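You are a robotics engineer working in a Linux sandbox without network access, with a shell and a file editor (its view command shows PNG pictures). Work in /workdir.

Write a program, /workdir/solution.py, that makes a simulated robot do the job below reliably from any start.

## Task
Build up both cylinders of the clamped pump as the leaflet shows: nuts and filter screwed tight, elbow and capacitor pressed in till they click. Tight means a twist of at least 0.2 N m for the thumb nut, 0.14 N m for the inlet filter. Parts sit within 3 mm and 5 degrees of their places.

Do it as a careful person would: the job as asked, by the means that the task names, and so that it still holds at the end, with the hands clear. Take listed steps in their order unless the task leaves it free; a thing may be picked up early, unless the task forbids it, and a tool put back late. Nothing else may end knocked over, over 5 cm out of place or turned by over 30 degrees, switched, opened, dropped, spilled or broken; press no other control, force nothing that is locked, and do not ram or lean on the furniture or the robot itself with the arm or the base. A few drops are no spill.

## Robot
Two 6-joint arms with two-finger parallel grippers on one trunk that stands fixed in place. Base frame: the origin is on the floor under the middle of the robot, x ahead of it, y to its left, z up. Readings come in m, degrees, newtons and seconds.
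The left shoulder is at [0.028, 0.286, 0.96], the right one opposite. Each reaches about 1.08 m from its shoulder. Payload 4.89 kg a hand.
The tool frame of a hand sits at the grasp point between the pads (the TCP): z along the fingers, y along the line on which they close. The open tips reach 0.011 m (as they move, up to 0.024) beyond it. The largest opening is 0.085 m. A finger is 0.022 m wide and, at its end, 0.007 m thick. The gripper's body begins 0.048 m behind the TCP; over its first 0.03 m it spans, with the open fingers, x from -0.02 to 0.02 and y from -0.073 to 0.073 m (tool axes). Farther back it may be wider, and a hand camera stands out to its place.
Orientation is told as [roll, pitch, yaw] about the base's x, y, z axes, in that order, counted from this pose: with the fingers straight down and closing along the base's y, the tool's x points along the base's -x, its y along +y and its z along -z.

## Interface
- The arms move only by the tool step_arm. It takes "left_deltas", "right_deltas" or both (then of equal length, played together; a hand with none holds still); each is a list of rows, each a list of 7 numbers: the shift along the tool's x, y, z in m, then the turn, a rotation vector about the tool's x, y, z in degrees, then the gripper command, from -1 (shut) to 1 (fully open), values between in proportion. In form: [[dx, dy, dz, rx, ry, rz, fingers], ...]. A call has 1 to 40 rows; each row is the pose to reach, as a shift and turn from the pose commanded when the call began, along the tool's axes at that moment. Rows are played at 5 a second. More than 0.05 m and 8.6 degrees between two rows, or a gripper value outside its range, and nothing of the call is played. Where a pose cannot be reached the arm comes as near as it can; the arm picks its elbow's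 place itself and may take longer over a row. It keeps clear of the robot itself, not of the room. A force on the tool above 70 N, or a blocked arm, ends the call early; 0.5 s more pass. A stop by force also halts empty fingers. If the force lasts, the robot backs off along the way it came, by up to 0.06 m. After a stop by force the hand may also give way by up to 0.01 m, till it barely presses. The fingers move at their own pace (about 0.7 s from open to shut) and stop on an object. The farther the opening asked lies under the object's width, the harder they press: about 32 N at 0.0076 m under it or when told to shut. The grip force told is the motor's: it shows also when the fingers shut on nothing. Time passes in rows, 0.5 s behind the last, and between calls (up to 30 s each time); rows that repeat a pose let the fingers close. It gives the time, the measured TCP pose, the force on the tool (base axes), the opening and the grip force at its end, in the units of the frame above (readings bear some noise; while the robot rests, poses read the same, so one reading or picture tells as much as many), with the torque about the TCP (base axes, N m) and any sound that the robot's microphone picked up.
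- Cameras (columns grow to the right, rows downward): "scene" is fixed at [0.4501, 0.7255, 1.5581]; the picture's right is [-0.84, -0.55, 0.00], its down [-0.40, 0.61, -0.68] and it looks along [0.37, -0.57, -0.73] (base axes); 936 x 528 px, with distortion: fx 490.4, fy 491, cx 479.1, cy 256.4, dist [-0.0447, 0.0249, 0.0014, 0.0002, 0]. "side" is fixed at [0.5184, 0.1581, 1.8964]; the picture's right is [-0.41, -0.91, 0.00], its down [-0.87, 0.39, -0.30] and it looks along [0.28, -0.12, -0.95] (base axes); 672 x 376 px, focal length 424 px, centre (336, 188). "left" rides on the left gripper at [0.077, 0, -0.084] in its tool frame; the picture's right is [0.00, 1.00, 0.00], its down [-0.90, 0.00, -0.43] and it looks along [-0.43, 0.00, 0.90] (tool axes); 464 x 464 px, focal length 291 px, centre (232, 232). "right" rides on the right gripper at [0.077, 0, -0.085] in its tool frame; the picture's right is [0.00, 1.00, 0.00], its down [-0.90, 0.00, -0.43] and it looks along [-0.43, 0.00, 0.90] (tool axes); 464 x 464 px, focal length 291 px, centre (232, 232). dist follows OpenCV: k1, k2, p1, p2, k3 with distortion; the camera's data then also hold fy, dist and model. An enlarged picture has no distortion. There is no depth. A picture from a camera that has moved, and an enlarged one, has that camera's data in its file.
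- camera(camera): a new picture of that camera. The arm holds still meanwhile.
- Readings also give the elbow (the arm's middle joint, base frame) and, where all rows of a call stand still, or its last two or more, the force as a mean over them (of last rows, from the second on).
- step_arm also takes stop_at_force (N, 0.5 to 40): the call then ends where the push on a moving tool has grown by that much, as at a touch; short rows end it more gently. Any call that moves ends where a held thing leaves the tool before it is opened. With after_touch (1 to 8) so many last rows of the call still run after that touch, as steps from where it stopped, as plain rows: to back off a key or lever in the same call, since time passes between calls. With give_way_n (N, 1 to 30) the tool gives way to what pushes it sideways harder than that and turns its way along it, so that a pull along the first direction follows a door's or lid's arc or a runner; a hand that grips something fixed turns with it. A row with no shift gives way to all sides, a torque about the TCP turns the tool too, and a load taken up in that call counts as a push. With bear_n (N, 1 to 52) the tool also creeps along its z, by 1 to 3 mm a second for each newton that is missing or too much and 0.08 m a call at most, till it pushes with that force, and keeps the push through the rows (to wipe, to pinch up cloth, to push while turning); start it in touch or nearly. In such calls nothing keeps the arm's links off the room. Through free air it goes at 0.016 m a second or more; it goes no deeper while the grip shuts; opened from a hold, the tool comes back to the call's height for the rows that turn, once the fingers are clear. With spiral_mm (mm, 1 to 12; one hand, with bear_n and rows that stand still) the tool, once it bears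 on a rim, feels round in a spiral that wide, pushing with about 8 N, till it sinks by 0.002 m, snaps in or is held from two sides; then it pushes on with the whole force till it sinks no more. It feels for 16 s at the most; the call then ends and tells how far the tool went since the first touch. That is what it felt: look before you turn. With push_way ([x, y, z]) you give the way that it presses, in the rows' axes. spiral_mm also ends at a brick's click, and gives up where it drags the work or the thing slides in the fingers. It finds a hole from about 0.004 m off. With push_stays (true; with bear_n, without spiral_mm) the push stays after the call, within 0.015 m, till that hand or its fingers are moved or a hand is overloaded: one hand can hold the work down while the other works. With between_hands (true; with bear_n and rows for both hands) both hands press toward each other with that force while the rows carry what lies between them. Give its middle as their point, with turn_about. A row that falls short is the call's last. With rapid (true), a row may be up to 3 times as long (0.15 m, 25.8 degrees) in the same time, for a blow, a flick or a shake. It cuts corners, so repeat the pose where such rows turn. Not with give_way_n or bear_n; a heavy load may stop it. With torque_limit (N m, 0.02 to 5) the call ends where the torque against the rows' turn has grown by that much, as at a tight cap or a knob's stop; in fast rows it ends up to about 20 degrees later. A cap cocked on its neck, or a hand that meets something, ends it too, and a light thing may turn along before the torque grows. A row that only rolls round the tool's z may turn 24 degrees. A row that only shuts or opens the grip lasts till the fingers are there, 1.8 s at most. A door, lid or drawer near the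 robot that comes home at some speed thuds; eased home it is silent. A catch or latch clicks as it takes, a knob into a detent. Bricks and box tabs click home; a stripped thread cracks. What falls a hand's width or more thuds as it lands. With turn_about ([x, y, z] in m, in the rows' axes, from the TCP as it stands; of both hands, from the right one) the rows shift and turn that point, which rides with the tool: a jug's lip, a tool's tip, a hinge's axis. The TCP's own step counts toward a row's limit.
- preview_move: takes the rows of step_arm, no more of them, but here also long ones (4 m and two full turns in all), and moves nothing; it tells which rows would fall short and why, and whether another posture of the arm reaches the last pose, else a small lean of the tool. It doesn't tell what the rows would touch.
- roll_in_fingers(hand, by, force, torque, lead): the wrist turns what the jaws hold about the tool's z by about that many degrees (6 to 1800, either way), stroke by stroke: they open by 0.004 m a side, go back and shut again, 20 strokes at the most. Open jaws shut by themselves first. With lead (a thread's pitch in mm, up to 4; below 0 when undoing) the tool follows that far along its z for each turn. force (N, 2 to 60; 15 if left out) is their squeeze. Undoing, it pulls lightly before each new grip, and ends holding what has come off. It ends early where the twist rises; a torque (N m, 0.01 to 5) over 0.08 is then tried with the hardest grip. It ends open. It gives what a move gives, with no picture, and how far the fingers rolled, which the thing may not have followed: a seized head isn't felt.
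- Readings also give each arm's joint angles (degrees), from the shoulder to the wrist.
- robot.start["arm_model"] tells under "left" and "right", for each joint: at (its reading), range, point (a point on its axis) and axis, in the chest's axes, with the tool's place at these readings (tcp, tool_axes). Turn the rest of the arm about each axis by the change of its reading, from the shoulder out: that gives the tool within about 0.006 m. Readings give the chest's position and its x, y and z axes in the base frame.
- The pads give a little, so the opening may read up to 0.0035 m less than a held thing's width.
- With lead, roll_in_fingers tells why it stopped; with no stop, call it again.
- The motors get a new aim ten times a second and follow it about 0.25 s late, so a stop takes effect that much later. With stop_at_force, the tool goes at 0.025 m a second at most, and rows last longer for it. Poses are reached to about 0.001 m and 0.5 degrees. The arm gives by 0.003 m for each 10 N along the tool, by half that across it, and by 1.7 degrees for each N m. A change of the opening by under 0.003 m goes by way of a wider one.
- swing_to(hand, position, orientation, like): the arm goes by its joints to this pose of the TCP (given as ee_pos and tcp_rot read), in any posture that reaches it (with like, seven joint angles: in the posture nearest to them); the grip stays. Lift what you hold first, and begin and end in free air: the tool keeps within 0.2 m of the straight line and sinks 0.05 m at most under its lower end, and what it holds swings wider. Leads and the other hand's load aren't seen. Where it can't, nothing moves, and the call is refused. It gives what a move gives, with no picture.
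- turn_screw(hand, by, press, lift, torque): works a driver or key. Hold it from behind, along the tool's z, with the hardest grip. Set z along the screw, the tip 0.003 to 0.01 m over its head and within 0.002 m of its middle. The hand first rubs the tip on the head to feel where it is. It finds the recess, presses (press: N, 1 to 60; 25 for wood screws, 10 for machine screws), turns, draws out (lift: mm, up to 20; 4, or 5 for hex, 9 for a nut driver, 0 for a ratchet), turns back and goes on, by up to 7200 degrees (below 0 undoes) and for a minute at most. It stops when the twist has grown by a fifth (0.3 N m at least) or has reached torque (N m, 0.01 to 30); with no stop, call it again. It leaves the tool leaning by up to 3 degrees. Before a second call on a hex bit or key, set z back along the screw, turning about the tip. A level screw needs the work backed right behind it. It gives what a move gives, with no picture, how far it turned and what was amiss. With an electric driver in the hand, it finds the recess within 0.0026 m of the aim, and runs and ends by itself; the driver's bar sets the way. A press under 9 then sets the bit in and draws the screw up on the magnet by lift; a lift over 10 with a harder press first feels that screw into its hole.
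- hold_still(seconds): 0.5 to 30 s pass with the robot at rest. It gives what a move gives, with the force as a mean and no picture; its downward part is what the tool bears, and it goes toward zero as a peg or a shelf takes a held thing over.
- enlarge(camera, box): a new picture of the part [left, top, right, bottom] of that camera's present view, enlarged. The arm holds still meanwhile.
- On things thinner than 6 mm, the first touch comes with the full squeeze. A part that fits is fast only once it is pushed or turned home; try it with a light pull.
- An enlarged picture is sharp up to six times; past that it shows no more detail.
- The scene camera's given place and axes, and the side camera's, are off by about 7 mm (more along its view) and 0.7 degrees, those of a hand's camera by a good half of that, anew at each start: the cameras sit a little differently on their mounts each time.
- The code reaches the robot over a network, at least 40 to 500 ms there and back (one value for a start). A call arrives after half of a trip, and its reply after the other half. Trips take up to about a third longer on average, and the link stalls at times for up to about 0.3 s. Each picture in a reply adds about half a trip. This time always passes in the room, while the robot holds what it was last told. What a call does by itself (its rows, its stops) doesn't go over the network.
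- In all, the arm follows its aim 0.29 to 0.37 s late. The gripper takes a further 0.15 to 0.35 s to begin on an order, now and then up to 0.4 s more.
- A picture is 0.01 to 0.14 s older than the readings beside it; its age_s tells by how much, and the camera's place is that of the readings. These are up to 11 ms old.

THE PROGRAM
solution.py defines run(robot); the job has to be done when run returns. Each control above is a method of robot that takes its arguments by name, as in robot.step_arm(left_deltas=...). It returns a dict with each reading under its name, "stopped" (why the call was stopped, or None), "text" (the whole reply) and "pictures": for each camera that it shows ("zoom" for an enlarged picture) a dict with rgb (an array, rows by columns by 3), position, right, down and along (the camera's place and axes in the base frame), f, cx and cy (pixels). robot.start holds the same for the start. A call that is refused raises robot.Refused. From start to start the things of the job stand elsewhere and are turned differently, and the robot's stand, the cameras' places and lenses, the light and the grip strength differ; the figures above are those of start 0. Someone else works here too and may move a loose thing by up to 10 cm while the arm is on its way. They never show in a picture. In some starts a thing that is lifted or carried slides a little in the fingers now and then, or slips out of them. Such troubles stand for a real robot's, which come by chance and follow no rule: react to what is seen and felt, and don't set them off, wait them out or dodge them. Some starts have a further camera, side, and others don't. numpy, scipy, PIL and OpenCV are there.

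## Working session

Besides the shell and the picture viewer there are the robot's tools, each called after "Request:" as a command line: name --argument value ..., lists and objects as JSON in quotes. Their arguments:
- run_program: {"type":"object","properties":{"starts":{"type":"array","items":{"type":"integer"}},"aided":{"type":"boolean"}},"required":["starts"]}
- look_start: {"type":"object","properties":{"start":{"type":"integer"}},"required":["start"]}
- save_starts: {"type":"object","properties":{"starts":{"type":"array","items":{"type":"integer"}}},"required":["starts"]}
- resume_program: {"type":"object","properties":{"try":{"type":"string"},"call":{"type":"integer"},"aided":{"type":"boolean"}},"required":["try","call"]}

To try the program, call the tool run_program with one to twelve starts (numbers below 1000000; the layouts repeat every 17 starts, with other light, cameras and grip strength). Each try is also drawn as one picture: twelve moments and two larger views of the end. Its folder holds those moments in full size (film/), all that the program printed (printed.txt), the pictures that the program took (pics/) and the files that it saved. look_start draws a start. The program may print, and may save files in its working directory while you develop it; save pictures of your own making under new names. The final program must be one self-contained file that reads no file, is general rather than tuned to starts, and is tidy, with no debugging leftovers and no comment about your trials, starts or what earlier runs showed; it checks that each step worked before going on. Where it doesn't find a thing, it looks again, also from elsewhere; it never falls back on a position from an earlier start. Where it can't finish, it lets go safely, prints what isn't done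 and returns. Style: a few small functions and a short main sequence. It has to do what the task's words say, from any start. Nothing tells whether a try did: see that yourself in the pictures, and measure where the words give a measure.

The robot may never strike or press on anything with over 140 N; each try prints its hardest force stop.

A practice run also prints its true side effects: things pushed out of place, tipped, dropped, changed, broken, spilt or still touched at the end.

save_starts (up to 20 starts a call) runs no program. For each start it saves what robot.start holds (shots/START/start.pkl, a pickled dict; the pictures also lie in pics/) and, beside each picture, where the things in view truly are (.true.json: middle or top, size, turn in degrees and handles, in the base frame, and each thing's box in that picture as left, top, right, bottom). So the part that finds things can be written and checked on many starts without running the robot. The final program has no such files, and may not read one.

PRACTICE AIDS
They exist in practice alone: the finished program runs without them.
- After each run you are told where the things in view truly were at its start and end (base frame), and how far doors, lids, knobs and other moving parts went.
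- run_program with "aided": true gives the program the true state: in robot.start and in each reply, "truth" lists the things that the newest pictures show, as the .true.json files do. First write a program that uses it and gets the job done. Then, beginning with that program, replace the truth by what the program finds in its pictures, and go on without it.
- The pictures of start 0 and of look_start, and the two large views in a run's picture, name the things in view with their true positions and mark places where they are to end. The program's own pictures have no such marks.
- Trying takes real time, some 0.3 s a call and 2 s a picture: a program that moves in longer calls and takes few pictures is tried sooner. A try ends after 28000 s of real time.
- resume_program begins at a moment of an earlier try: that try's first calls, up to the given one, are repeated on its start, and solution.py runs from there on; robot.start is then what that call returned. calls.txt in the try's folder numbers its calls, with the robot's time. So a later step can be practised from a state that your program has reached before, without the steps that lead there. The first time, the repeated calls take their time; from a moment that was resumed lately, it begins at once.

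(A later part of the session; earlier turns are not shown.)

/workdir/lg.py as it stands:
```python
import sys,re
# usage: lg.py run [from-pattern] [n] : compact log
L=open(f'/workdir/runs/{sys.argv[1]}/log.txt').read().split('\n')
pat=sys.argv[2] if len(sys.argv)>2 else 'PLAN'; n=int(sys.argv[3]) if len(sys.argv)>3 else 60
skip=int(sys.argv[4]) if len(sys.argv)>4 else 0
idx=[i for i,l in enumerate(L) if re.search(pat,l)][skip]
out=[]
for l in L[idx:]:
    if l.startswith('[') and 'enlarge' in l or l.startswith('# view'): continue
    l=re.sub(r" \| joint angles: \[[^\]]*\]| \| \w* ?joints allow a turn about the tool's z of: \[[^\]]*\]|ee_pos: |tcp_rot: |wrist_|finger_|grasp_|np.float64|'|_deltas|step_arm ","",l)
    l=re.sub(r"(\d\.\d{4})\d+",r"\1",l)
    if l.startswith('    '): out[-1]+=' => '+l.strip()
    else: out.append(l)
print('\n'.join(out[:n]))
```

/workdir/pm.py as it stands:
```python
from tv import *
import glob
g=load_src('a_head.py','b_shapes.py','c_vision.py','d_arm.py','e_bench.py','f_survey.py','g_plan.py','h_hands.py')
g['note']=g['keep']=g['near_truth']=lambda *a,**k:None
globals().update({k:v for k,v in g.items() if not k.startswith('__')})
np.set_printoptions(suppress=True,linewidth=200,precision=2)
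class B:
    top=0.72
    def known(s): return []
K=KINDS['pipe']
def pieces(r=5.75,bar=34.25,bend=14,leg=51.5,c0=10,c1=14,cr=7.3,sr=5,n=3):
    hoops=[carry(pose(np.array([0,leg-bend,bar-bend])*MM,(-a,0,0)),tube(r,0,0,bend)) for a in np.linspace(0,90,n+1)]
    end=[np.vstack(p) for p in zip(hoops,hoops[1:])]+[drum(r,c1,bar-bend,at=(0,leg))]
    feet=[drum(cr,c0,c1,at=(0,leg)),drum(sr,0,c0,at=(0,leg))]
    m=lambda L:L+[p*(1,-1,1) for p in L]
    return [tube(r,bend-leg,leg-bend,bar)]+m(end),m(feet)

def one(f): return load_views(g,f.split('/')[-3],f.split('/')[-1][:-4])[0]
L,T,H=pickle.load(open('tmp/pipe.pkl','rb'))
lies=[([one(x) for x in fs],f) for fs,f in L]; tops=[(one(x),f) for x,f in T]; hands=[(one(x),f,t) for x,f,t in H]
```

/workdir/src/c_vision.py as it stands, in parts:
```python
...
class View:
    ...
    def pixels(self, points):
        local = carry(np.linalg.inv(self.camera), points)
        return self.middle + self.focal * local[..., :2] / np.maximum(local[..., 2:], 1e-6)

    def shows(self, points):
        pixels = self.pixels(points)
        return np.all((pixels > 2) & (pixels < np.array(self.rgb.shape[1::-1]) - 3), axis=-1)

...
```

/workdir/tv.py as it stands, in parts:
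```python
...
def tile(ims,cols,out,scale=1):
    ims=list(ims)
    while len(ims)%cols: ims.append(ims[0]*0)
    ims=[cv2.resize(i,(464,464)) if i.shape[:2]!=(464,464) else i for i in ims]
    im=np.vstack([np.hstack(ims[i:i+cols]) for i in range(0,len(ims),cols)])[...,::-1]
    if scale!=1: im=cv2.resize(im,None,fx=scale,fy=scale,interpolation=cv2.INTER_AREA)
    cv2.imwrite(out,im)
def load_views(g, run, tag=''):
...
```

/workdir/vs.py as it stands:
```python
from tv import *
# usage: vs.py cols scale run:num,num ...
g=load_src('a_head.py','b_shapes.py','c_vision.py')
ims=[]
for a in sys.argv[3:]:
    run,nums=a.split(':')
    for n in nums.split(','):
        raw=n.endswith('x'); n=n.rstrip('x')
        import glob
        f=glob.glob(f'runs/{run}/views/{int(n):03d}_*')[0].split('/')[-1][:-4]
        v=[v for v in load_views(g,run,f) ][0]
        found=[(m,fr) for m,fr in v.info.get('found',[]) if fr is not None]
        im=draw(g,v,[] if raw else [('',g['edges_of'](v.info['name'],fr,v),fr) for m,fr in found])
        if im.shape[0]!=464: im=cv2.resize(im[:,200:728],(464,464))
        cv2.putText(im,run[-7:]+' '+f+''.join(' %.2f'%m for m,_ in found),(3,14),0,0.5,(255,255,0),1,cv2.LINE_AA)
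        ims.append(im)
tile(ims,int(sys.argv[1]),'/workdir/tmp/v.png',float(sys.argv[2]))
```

View /workdir/runs/027_start29/film.png

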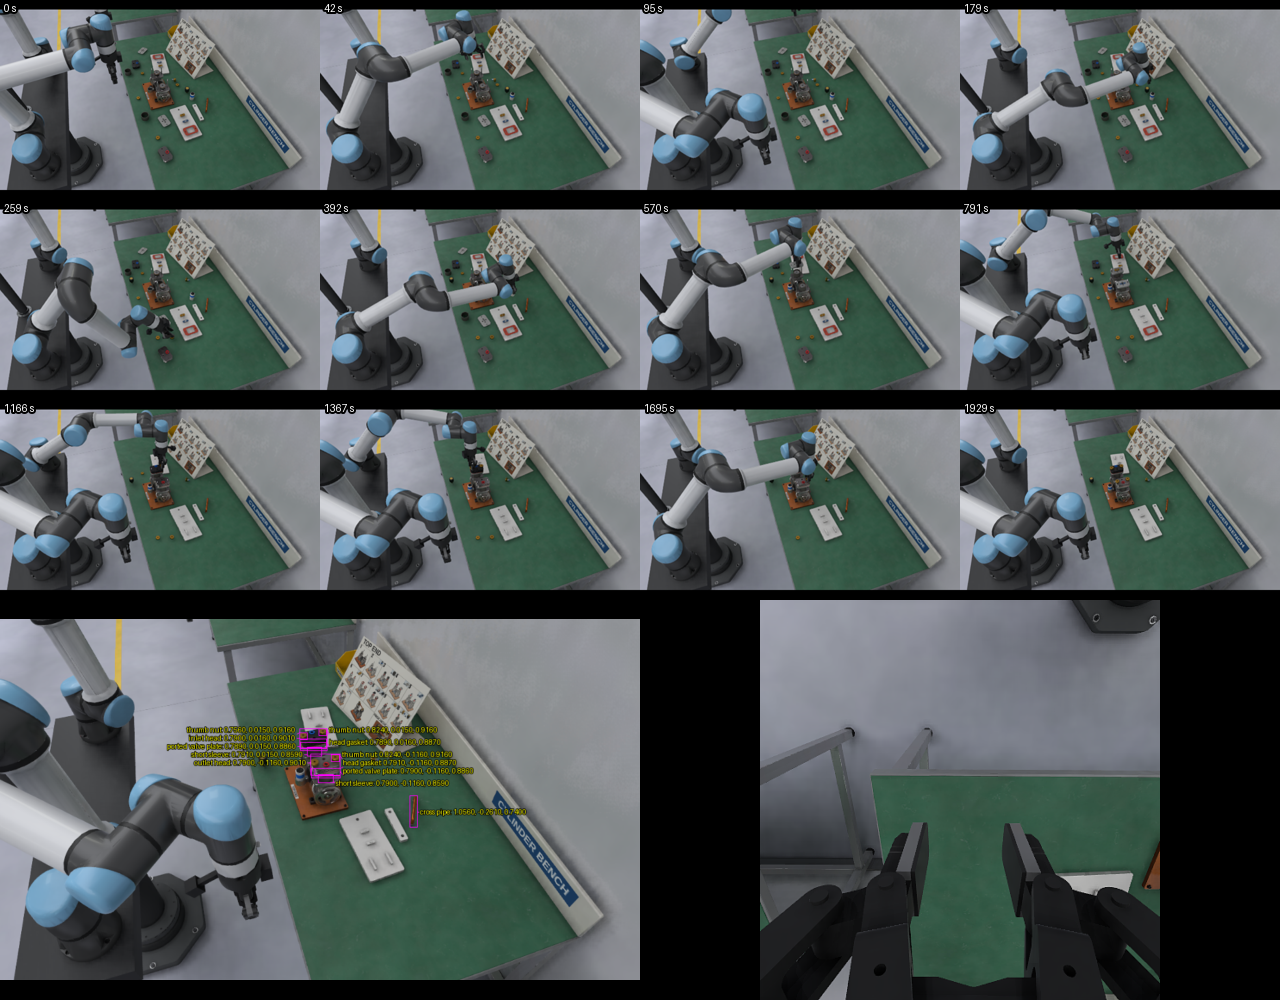

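```bash
cd /workdir && python vs.py 3 1 027_start29:31x,36x,37x,38x,40x,41x
```

```text
(no output)
```

View /workdir/tmp/v.png

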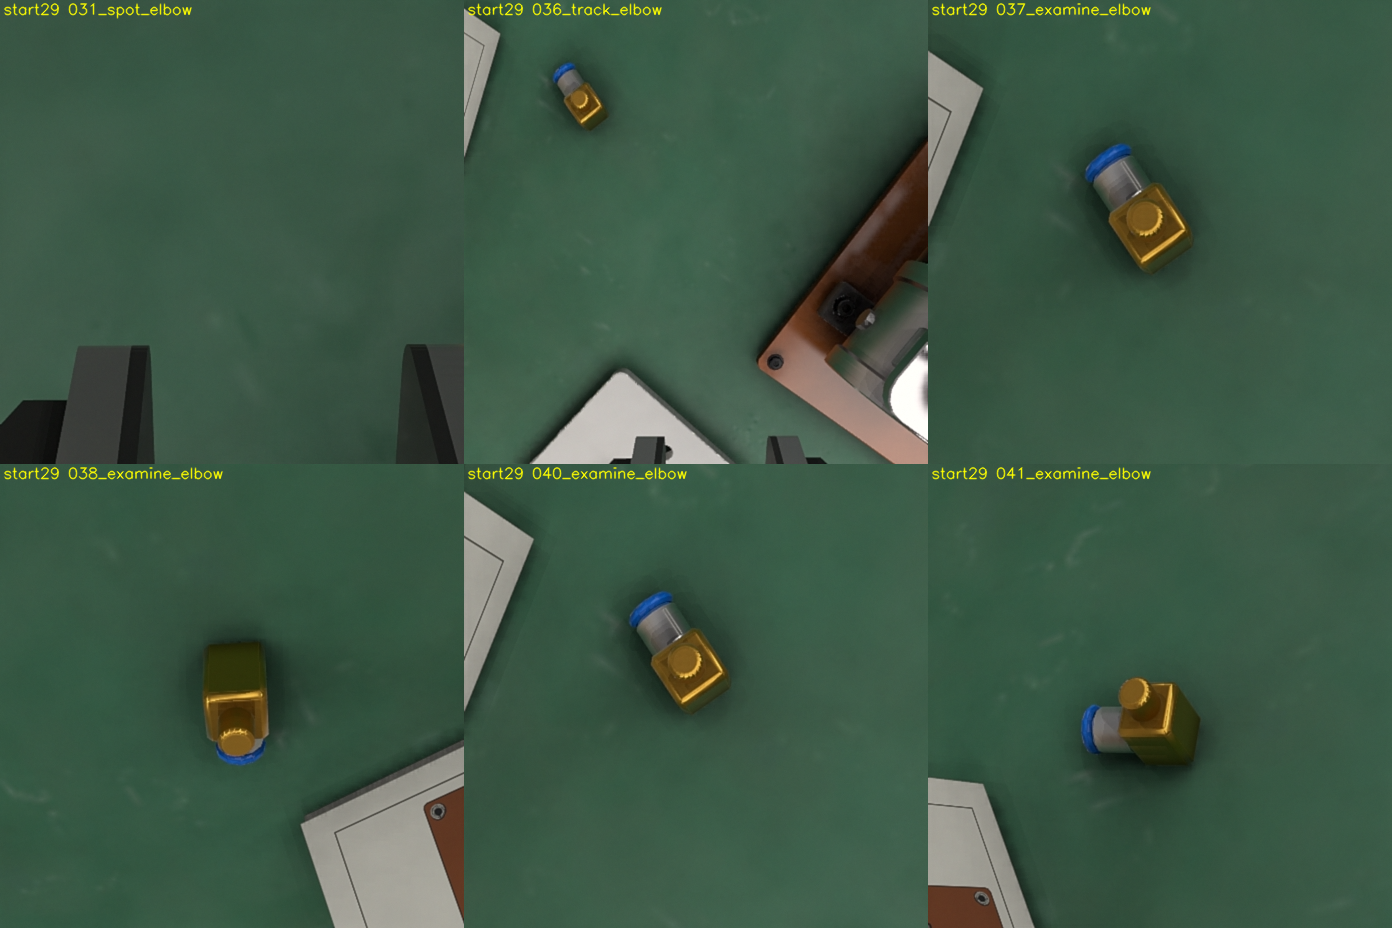

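```bash
cd /workdir && ls runs/027_start29/ runs/027_start29/film; python vs.py 4 0.75 027_start29:14x,15x,16x,17x,26x,27x,28x,32x; python lg.py 027_start29 "PLAN nut right 8.3" 60 | cut -c1-330
```

```text
runs/027_start29/:
calls.txt
film
film.png
log.txt
pics
printed.txt
solution.py
state_00_120.pkl
state_01_150.pkl
state_02_178.pkl
state_03_206.pkl
state_04_238.pkl
state_05_268.pkl
state_06_292.pkl
state_07_317.pkl
state_08_342.pkl
state_09_372.pkl
state_10_401.pkl
state_11_430.pkl
state_12_453.pkl
state_13_481.pkl
state_14_514.pkl
state_15_541.pkl
state_16_575.pkl
state_17_605.pkl
state_99_52.pkl
views

runs/027_start29/film:
00_0s.png
01_42s.png
02_95s.png
03_179s.png
04_259s.png
05_392s.png
06_570s.png
07_791s.png
08_1166s.png
09_1367s.png
10_1695s.png
11_1929s.png
# PLAN nut right 8.3 STOP lean 37 38 [0.937, -0.013, 0.72] tilt 0 0 216.8
[72] {right: 21 rows, last [-0.192, -0.2811, 0.0704, -26.5112, -21.0668, -54.061, -0.2235]} => clock: 223.8 | [0.9351, -0.0198, 0.84] | [0.1, -37.6, 90.0] | force: [-0.3, 0.4, 0.6] | torque: [-0.03, -0.01, 0.0] | gap: 0.0322 | force: 0.0
# find nut ((0.95), [-0.5, 1.0, 0.0], (-0.0)) ((0.19), [10.2, -10.0, -0.0], (-0.0))
[74] {right: 8 rows, last [0.0437, -0.0, 0.0569, 0.05, 0.0499, 0.0001, -0.2235]} => clock: 226.4 | [0.9356, -0.0234, 0.766] | [0.2, -37.5, 89.9] | force: [-0.9, 0.6, -0.5] | torque: [0.02, 0.0, 0.01] | gap: 0.0322 | force: 0.1
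[75] {right: 1 rows, last [-0.0014, -0.0009, -0.0009, 0.0, 0.0, -0.0, -0.2235]} => clock: 227.4 | [0.9369, -0.0231, 0.7677] | [0.2, -37.5, 89.9] | force: [-0.1, 0.6, -1.0] | torque: [0.01, -0.02, -0.01] | gap: 0.0322 | force: 0.2
# near [1.0, 1.0]
[77] {right: 7 rows, last [0.0111, 0.0004, 0.0149, 0.0, 0.0, -0.0, -0.2235], stop_at_force: 5} => clock: 229.7 | [0.937, -0.0231, 0.7499] | [0.2, -37.5, 89.9] | force: [0.3, 0.1, -0.2] | torque: [-0.01, 0.02, 0.02] | gap: 0.0322 | force: 0.1
[78] {right: 1 rows, last [-0.0, 0.0, -0.0, -0.0, -0.0, -0.0, -0.2235]} => clock: 230.6 | [0.9371, -0.0232, 0.7499] | [0.2, -37.5, 89.9] | force: [0.7, 0.2, 0.2] | mean force: [-0.09, 0.1, -0.19] | torque: [0.04, 0.03, 0.01] | gap: 0.0322 | force: 0.0
[79] {right: 1 rows, last [0.0002, 0.0006, 0.0009, 0.0, 0.0, -0.0, -0.2235]} => clock: 231.5 | [0.9362, -0.022, 0.7487] | [0.1, -37.5, 89.9] | force: [0.6, 0.5, 0.3] | torque: [-0.02, -0.02, 0.0] | gap: 0.0322 | force: 0.0
[80] {right: 1 rows, last [0.0004, -0.0003, -0.0008, 0.0, 0.0, -0.0, -0.2235]} => clock: 232.4 | [0.9362, -0.023, 0.7489] | [0.1, -37.5, 89.9] | force: [0.4, 0.7, -0.3] | torque: [-0.01, -0.01, 0.0] | gap: 0.0322 | force: 0.1
[81] {right: 1 rows, last [-0.0, -0.0, -0.0, -0.0, -0.0, -0.0, -1.0]} => clock: 233.8 | [0.9361, -0.023, 0.749] | [0.2, -37.5, 89.9] | force: [-0.5, -0.8, 0.8] | mean force: [-0.1, -0.23, 0.34] | torque: [-0.02, -0.02, 0.0] | gap: 0.0251 | force: 29.8
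[82] {right: 8 rows, last [-0.0272, 0.0, -0.0354, 0.0, 0.0, -0.0, -1.0], stop_at_force: 12} => clock: 237.7 | [0.9367, -0.0241, 0.794] | [0.1, -37.5, 89.9] | force: [0.6, 0.6, -0.7] | torque: [0.01, -0.01, 0.0] | gap: 0.0251 | force: 29.8
# in hand nut 0.8942 [0.1, -0.4, -0.3, 0.1, -0.0, -0.0] TRUE [0, 0, 0] t0
[84] {right: 21 rows, last [0.1194, 0.096, -0.1642, 25.6189, 12.5449, 43.0558, -1.0]} => clock: 244.4 | [0.8394, -0.2179, 0.853] | [0.1, -24.2, 39.8] | force: [-0.6, 0.4, 0.0] | torque: [0.01, 0.03, -0.01] | gap: 0.0251 | force: 29.7
[85] {right: 13 rows, last [0.2046, -0.0878, -0.0285, 25.6487, -12.4492, 42.9553, -1.0]} => clock: 247.9 | [0.744, -0.4124, 0.7927] | [0.1, -37.4, -10.2] | force: [0.6, 0.1, -0.4] | torque: [0.0, -0.02, 0.0] | gap: 0.0251 | force: 29.8
# in hand nut 0.7666 [-0.1, 0.0, 0.0, -0.6, -0.0, -0.0] TRUE [0, 0, 0] t0
[87] {right: 21 rows, last [0.0245, -0.0, 0.032, 0.0, 0.0, -0.0, -1.0], stop_at_force: 2.5} => clock: 253.0 | [0.7446, -0.4132, 0.7519] | [0.1, -37.4, -10.2] | force: [0.0, 0.2, -1.0] | torque: [0.02, 0.0, -0.01] | gap: 0.0251 | force: 29.7
[88] {right: 10 rows, last [0.004, -0.0, 0.0052, 0.0, 0.0, 0.0, -1.0], stop_at_force: 2.5} => clock: 255.6 | [0.7449, -0.4133, 0.749] | [0.1, -37.4, -10.2] | force: [0.3, -0.7, 0.5] | torque: [0.01, 0.04, 0.01] | gap: 0.0251 | force: 29.7 | stopped in row 10 (right hand): the force on the tool changed by as much as was asked; th
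[89] {right: 1 rows, last [0.0, -0.0, 0.0, -0.0, 0.0, 0.0, -0.2212]} => clock: 256.9 | [0.7438, -0.4128, 0.7488] | [0.1, -37.4, -10.2] | force: [0.0, 0.8, 0.2] | mean force: [-0.13, -0.06, 0.12] | torque: [-0.04, -0.01, -0.02] | gap: 0.0332 | force: 0.0
[90] {right: 5 rows, last [-0.0213, 0.0, -0.0278, 0.0, 0.0, -0.0, -0.2212]} => clock: 258.6 | [0.7452, -0.4126, 0.7851] | [0.1, -37.4, -10.2] | force: [-0.7, -0.3, -0.6] | torque: [0.0, 0.02, 0.01] | gap: 0.0332 | force: 0.1
[91] {right: 2 rows, last [-0.0334, 0.0, -0.0437, -0.0, 0.0, 0.0, -0.2212]} => clock: 259.7 | [0.7447, -0.4136, 0.8416] | [0.1, -37.4, -10.2] | force: [0.6, -0.2, 0.0] | torque: [0.01, 0.01, -0.01] | gap: 0.0332 | force: 0.2
# done TRUE [0, -1, 0] t0
# still [1.0, 1.0] [0.8, -0.4, 0.1, 0.1, 0.0, 0.0]
# PLAN elbow left 9.1 STOP lean 15 15 [0.932, 0.031, 0.72] tilt 0 0 125.3
[93] {right: 13 rows, last [0.0196, -0.2502, -0.343, -3.2406, 37.3101, -9.762, -0.2212]} => clock: 264.1 | [0.4805, -0.6227, 1.1011] | [-0.1, -0.1, 0.0] | force: [-0.4, 0.9, 0.3] | torque: [-0.04, 0.02, 0.0] | gap: 0.0332 | force: 0.1
[94] {left: 21 rows, last [-0.4051, -0.5513, 0.0766, 18.8011, 3.1502, -145.2145, -0.4353]} => clock: 269.1 | [0.8839, 0.068, 1.022] | [-1.7, 14.1, 146.0] | force: [0.0, 0.5, -1.1] | torque: [0.02, 0.02, 0.0] | gap: 0.0247 | force: 0.1
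[95] {left: 5 rows, last [0.0111, 0.0117, 0.1822, 0.0806, 0.7379, -6.9787, -0.4353]} => clock: 271.0 | [0.9258, 0.0298, 0.8486] | [0.3, 14.9, 153.4] | force: [-0.3, -0.2, 0.2] | torque: [-0.01, 0.0, 0.01] | gap: 0.0247 | force: 0.2
# find elbow
# still [0.0, 0.0] [0.0, -0.0, 0.0, -0.0, -0.0, -0.0]
# TROUBLE the elbow is not where it was
[97] camera {camera: scene} => taken
[98] {left: 5 rows, last [0.009, -0.0, -0.0338, 0.0, -0.0, -0.0, -0.4353]} => clock: 273.2 | [0.9278, 0.0334, 0.8842] | [0.3, 15.0, 153.4] | force: [0.1, -0.1, 0.5] | torque: [-0.03, 0.01, -0.02] | gap: 0.0247 | force: 0.1
[99] {left: 2 rows, last [0.0142, 0.0001, -0.0531, 0.0, -0.0, 0.0, -0.4353]} => clock: 274.3 | [0.9285, 0.032, 0.9387] | [0.3, 15.0, 153.4] | force: [-0.5, 0.7, -0.5] | torque: [0.01, 0.05, 0.02] | gap: 0.0247 | force: 0.0
# done 
# still [0.0, 0.0] [0.0, -0.0, 0.0, -0.0, -0.0, 0.0]
[101] {left: 10 rows, last [-0.056, -0.0237, 0.0117, -5.6722, -4.4155, 26.764, -0.4353]} => clock: 277.4 | [0.892, 0.0749, 0.9143] | [-0.3, 10.4, 125.7] | force: [-0.2, -0.5, 0.5] | torque: [0.01, -0.02, 0.0] | gap: 0.0247 | force: 0.1
[103] {left: 21 rows, last [0.0406, 0.0071, -0.1012, 10.6406, -5.9902, 128.8971, -0.4353]} => clock: 282.6 | [0.8985, 0.0549, 1.02] | [-7.5, -16.4, -1.8] | force: [-0.4, 0.1, -0.4] | torque: [-0.06, 0.03, 0.03] | gap: 0.0247 | force: 0.0
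[104] {left: 6 rows, last [0.0273, 0.0089, 0.0969, -0.4024, -1.6206, 21.4644, -0.4353]} => clock: 284.5 | [0.9008, 0.0532, 0.92] | [-0.3, -19.6, -24.1] | force: [-0.2, 1.4, 0.1] | torque: [-0.02, 0.0, 0.04] | gap: 0.0247 | force: 0.0
# examine elbow 0.1914 [0.9963, 0.0212, 0.7202] tilt 0.0 low 0.0 
[106] {left: 21 rows, last [-0.0198, 0.0166, -0.1, -7.7718, 9.4534, -128.9899, -0.4353]} => clock: 295.0 | [0.8937, 0.0726, 1.0202] | [-5.7, 10.0, 104.2] | force: [0.6, 0.6, 0.3] | torque: [0.01, -0.01, -0.02] | gap: 0.0247 | force: 0.2
[107] {left: 5 rows, last [-0.0163, 0.0072, 0.0705, -1.5564, -0.6433, -21.4627, -0.4353]} => clock: 296.7 | [0.8918, 0.0774, 0.9473] | [-0.2, 10.6, 125.9] | force: [0.0, 0.8, 0.3] | torque: [0.01, -0.01, 0.0] | gap: 0.0247 | force: 0.1
# guess elbow 0.7335 [1.0162, 0.012, 0.7509] tilt 180.0
[109] {left: 7 rows, last [0.0302, -0.0414, 0.0534, 5.0979, 8.5418, 0.3951, -0.4353]} => clock: 304.1 | [0.9497, 0.0705, 0.8997] | [-5.4, 18.8, 125.1] | force: [0.6, 0.5, 0.1] | torque: [-0.02, 0.01, 0.01] | gap: 0.0247 | force: 0.0
[111] {left: 21 rows, last [0.0578, -0.001, -0.1072, 10.7657, -6.1663, 128.6158, -0.4353]} => clock: 309.6 | [0.9537, 0.0474, 1.0215] | [-11.8, -25.9, 0.9] | force: [-0.5, 0.0, 0.2] | torque: [-0.03, 0.01, -0.02] | gap: 0.0247 | force: 0.1
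[112] {left: 6 rows, last [0.0463, 0.0164, 0.0994, -0.3828, -1.4713, 21.5205, -0.4353]} => clock: 311.7 | [0.9543, 0.043, 0.9102] | [-0.1, -29.3, -23.1] | force: [0.5, 0.4, 0.6] | torque: [0.0, 0.0, -0.01] | gap: 0.0247 | force: 0.0
# examine elbow 0.7081 [1.0184, 0.0123, 0.7509] tilt 179.9999 low -0.0 
# guess elbow 0.708 [1.0111, 0.0154, 0.7689] tilt 180.0
# guess elbow 0.6669 [1.0127, 0.0138, 0.7202] tilt 0.0
[114] {left: 21 rows, last [-0.0168, 0.0563, -0.1842, -11.4905, 10.6816, -125.2697, -0.4353]} => clock: 332.5 | [0.9073, 0.1256, 1.0776] | [-12.3, 12.6, 100.4] | force: [-0.4, 0.8, 0.6] | torque: [0.0, -0.05, 0.02] | gap: 0.0247 | force: 0.1
[115] {left: 4 rows, last [-0.0163, 0.0032, -0.0182, -2.4536, -1.5535, -28.006, -0.4353]} => clock: 334.0 | [0.8982, 0.1432, 1.0909] | [-2.8, 15.0, 129.3] | force: [-0.5, -0.1, 0.3] | torque: [0.0, -0.01, -0.02] | gap: 0.0247 | force: 0.1
# guess elbow 0.8043 [1.0184, 0.0122, 0.7509] tilt 180.0
# guess elbow 0.7965 [1.0145, 0.0161, 0.7689] tilt 180.0
# guess elbow 0.6922 [1.0107, 0.018, 0.7382] tilt 0.0
[117] {left: 6 rows, last [0.0356, 0.0168, 0.1872, 1.5796, 4.5189, 3.4984, -0.4353]} => clock: 344.2 | [0.9452, 0.0712, 0.9192] | [-5.5, 18.9, 125.2] | force: [0.3, -0.5, -0.3] | torque: [-0.02, 0.01, 0.01] | gap: 0.0247 | force: 0.1
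[119] {left: 18 rows, last [-0.0616, -0.0827, 0.039, -10.0097, 29.7578, 47.061, -0.4353]} => clock: 349.9 | [0.9847, 0.163, 0.8704] | [-25.6, 37.2, 64.6] | force: [-0.6, -0.3, -0.8] | torque: [0.0, -0.02, -0.02] | gap: 0.0247 | force: 0.0
# examine elbow 0.6612 [1.0183, 0.0123, 0.7509] tilt 179.9999 low -0.0 
# PLAN capacitor right 1.2 seat lean 15 15 [0.989, -0.166, 0.72] tilt 0 0 264.1
[121] {left: 20 rows, last [-0.0173, 0.4587, -0.5542, -43.0701, -18.7631, 69.4275, -0.4353]} => clock: 371.8 | [0.4785, 0.6191, 1.0972] | [0.1, -0.1, 0.0] | force: [-1.1, -0.2, -0.7] | torque: [0.04, -0.01, 0.0] | gap: 0.0247 | force: 0.1
[122] {right: 19 rows, last [-0.5042, 0.4553, 0.2389, -0.0497, -14.95, 0.0065, -0.1059]} => clock: 376.3 | [0.9837, -0.1646, 0.8593] | [-0.1, -14.8, 0.0] | force: [-0.6, 0.7, 1.2] | torque: [-0.05, 0.02, -0.02] | gap: 0.0386 | force: 0.1
# find capacitor ((0.96), [0.4, 0.8, -0.0], (-0.0))
```

View /workdir/tmp/v.png

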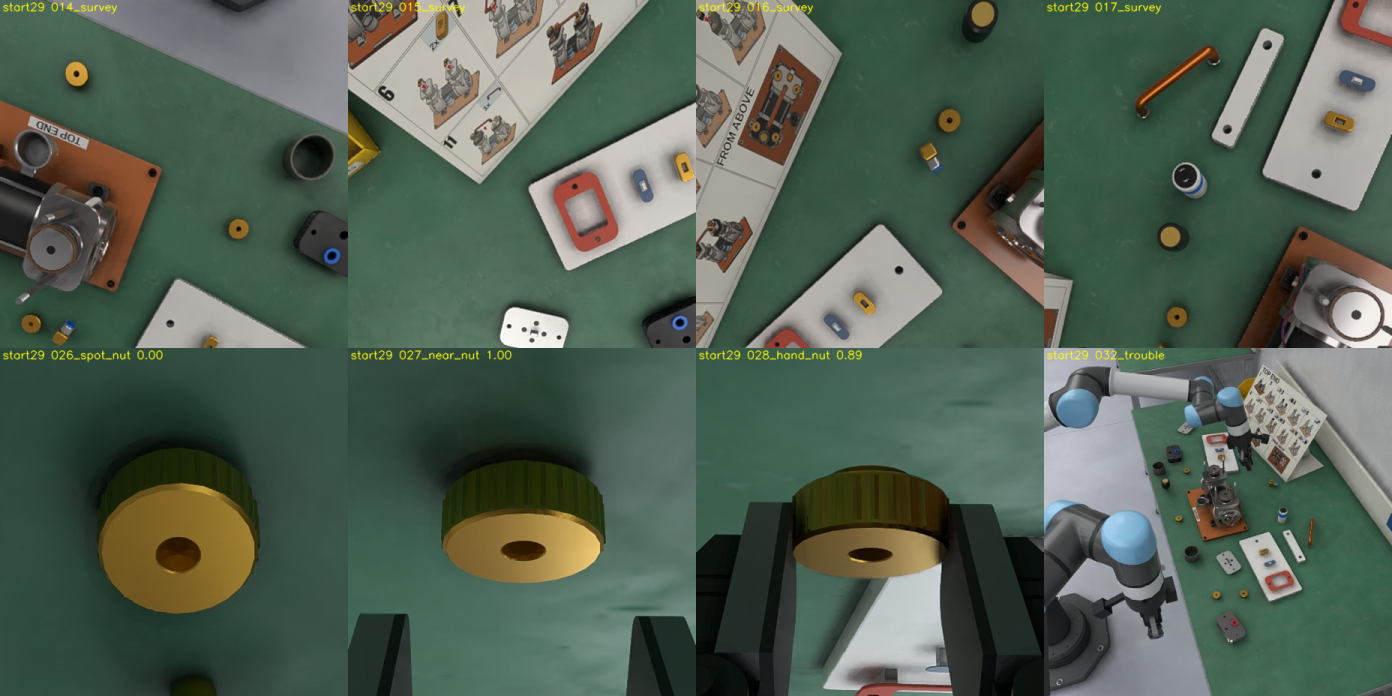

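```bash
cd /workdir && cat > t38.py <<'E'
from pm import *
tiles=[]
for run in ('027_start29','010_start12'):
  for v in load_views(g,run,'survey'):
    p=np.array([0.932,0.031,0.74])
    if v.shows(p):
        c=v.pixels(p).astype(int)
        im=cv2.copyMakeBorder(v.rgb,50,50,50,50,cv2.BORDER_CONSTANT)[c[1]+10:c[1]+90,c[0]+10:c[0]+90]
        tiles.append(cv2.resize(im,(464,464),interpolation=cv2.INTER_CUBIC))
tile(tiles,3,'tmp/v.png',0.8)
E
python t38.py; ls runs/027_start29/pics | head -5; cat runs/027_start29/printed.txt
```

```text
000_left.json
000_left.png
000_right.json
000_right.png
000_scene.json
trying again: the elbow is not where it was
no elbow can be got at; not put on: elbow, filter, pipe
```

View /workdir/tmp/v.png

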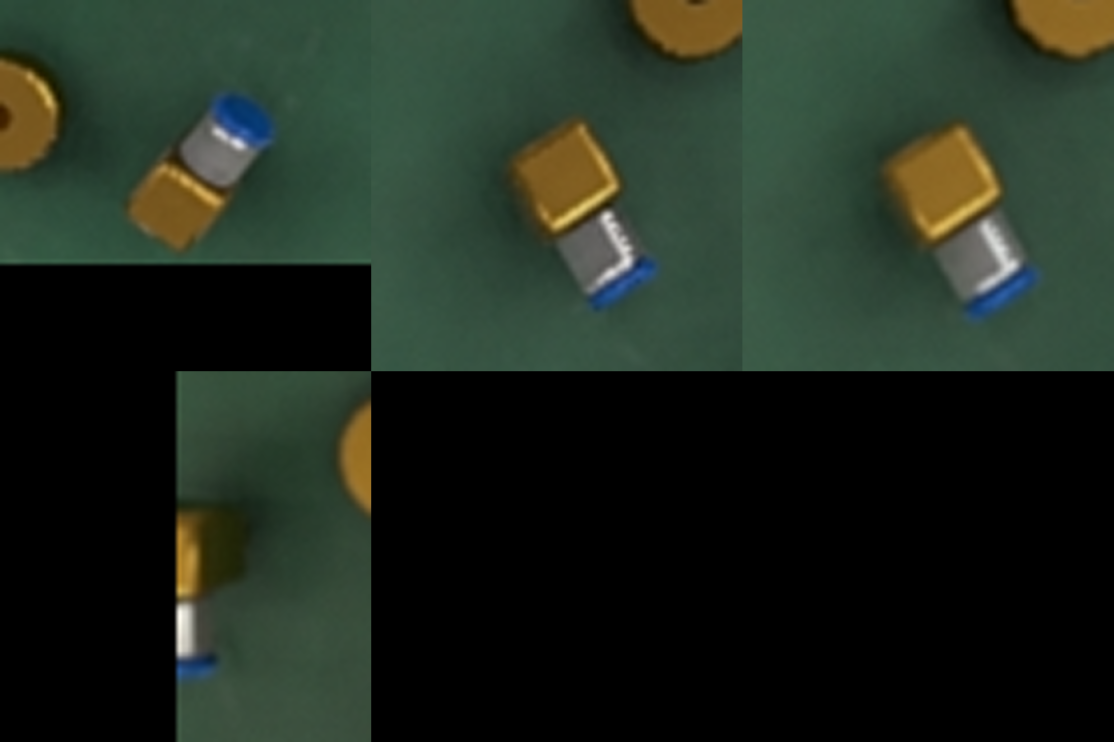

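View /workdir/runs/027_start29/film/04_259s.png

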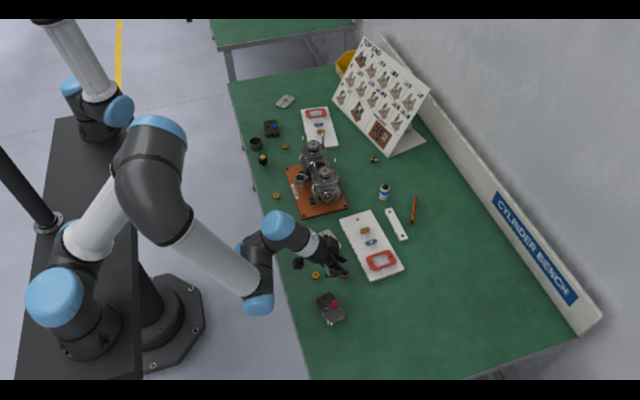

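```bash
cd /workdir && python vs.py 3 1 027_start22:52x,54x,55x,56x,71x,72x; python lg.py 027_start22 "PLAN plate right 0.8" 24 | cut -c1-330
```

```text
# PLAN plate right 0.8 seat lean 0 0 [0.733, -0.563, 0.72] tilt 0 0 335.1
[182] {left: 18 rows, last [0.2956, 0.6613, -0.1117, 0.1, -0.0011, 1.25, 0.5082]} => clock: 444.4 | [0.4781, 0.6215, 1.0986] | [-0.5, 0.1, 0.0] | force: [-0.8, 0.0, -0.1] | torque: [0.01, -0.02, -0.03] | gap: 0.0645 | force: 0.0
[183] {right: 12 rows, last [-0.2531, 0.0558, 0.2684, 0.1541, -0.0364, -10.4124, 0.5059]} => clock: 447.6 | [0.7336, -0.5635, 0.8334] | [0.2, 0.0, 10.5] | force: [-0.3, 0.1, -0.1] | torque: [0.0, 0.02, 0.01] | gap: 0.0636 | force: 0.1
# find plate ((0.98), [-0.9, -0.6, 0.0], (0.0)) ((0.3), [19.1, 3.1, -0.0], (0.2))
[185] {right: 8 rows, last [0.0012, -0.0004, 0.0729, 0.1, 0.0001, -0.0537, 0.5059]} => clock: 450.3 | [0.731, -0.5625, 0.758] | [0.2, 0.0, 10.5] | force: [0.0, -0.2, 0.2] | torque: [0.0, 0.03, 0.0] | gap: 0.0636 | force: 0.0
[186] {right: 1 rows, last [-0.0007, -0.0013, -0.0012, -0.0, -0.0, -0.0, 0.5059]} => clock: 451.2 | [0.7322, -0.5646, 0.7594] | [0.2, 0.0, 10.5] | force: [0.1, 0.2, 0.3] | torque: [0.02, 0.01, 0.0] | gap: 0.0636 | force: 0.0
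# near [1.0, 1.0, 1.0]
[188] {right: 6 rows, last [0.0001, 0.001, 0.0177, -0.0, -0.0, -0.0, 0.5059], stop_at_force: 5} => clock: 453.3 | [0.7327, -0.5631, 0.7414] | [0.2, 0.0, 10.5] | force: [-0.5, -1.0, 0.4] | torque: [-0.04, 0.01, 0.0] | gap: 0.0636 | force: 0.1
[189] {right: 1 rows, last [-0.0, 0.0, -0.0, -0.0, 0.0, -0.0, 0.5059]} => clock: 454.3 | [0.7327, -0.5631, 0.7415] | [0.2, 0.0, 10.5] | force: [0.4, -0.1, 0.1] | mean force: [-0.18, -0.26, -0.25] | torque: [-0.01, 0.0, 0.0] | gap: 0.0636 | force: 0.0
[190] {right: 1 rows, last [0.0009, -0.0004, -0.0002, -0.0, -0.0, -0.0, 0.5059]} => clock: 455.2 | [0.7319, -0.5638, 0.7418] | [0.2, 0.0, 10.5] | force: [-0.1, 0.2, -0.6] | torque: [-0.01, -0.02, -0.02] | gap: 0.0636 | force: 0.1
[191] {right: 1 rows, last [-0.0, 0.0, -0.0, -0.0, -0.0, -0.0, -1.0]} => clock: 457.3 | [0.7317, -0.5638, 0.7419] | [0.1, 0.0, 10.7] | force: [-0.5, 0.1, -0.5] | mean force: [-0.18, -0.11, 0.08] | torque: [-0.01, 0.03, 0.02] | gap: 0.0559 | force: 27.4
[192] {right: 12 rows, last [0.0, -0.0, -0.0525, -0.0, -0.0, 0.0, -1.0], stop_at_force: 12} => clock: 462.4 | [0.7309, -0.5642, 0.7945] | [0.1, 0.0, 10.7] | force: [0.3, 0.4, -1.5] | torque: [0.01, -0.02, 0.04] | gap: 0.0559 | force: 28.0
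# in hand plate 0.9041 [-0.1, -0.6, -0.1, -0.1, -0.0, -0.1] TRUE [1, 0, 1] t0
[194] {right: 21 rows, last [-0.0979, 0.2838, -0.1054, 0.0298, -0.0953, 7.8439, -1.0]} => clock: 469.4 | [0.775, -0.266, 0.8995] | [-0.2, 0.1, 3.2] | force: [0.0, 0.2, -1.5] | torque: [0.0, -0.03, -0.03] | gap: 0.0559 | force: 27.5
[195] {right: 8 rows, last [-0.0203, 0.0998, -0.0542, -0.1082, -0.1253, 2.8712, -1.0]} => clock: 471.8 | [0.7884, -0.1779, 0.9535] | [-0.3, 0.0, 0.5] | force: [-0.6, 0.3, 0.6] | torque: [0.06, -0.01, 0.02] | gap: 0.0 | force: 22.1 | heard: thud | stopped in row 8 (right hand): the held thing left the tool; the commanded pose is 
# TROUBLE the right arm did not arrive (stopped in row 8 (right hand): the held thing left the tool; the commanded pose is now the measured one)
[196] camera {camera: scene} => taken
[197] {right: 4 rows, last [-0.0, 0.0, -0.0, 0.0, 0.0, 0.0, -1.0]} => clock: 473.6 | [0.7884, -0.1781, 0.9533] | [-0.3, 0.1, 0.5] | force: [-0.6, -0.6, 0.1] | mean force: [-0.01, -0.07, -0.19] | torque: [-0.06, 0.04, -0.01] | gap: 0.0 | force: 21.6
[198] {right: 4 rows, last [-0.0, 0.0, -0.0, 0.0, 0.0, 0.0, -1.0]} => clock: 475.1 | [0.7883, -0.178, 0.9534] | [-0.3, 0.1, 0.5] | force: [-1.1, 0.1, -0.2] | mean force: [0.0, -0.02, 0.11] | torque: [-0.02, -0.03, -0.01] | gap: 0.0 | force: 22.2
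[199] {right: 1 rows, last [-0.0, 0.0, -0.0, 0.0, 0.0, 0.0, 0.5059]} => clock: 476.9 | [0.7884, -0.1781, 0.9534] | [-0.3, 0.1, 0.5] | force: [-0.3, -0.6, 0.7] | mean force: [-0.03, 0.1, 0.2] | torque: [0.02, 0.01, -0.01] | gap: 0.0642 | force: 0.0
[200] {right: 5 rows, last [-0.0, -0.0, -0.035, -0.0, -0.0, 0.0, 0.5059]} => clock: 478.6 | [0.7884, -0.1783, 0.9895] | [-0.3, 0.0, 0.5] | force: [-1.3, 0.2, 0.1] | torque: [-0.01, 0.01, 0.03] | gap: 0.0642 | force: 0.1
[201] {right: 2 rows, last [-0.0, -0.0003, -0.055, 0.0, 0.0, 0.0, 0.5059]} => clock: 479.8 | [0.7876, -0.1784, 1.0428] | [-0.3, 0.0, 0.5] | force: [0.0, -0.6, 0.7] | torque: [0.02, 0.01, 0.02] | gap: 0.0642 | force: 0.2
# done TRUE [-14, -44, 9] t140
# still [0.2, 0.14, 0.03] [1.3, -0.4, 0.0, 0.0, 0.0, -0.1]
```

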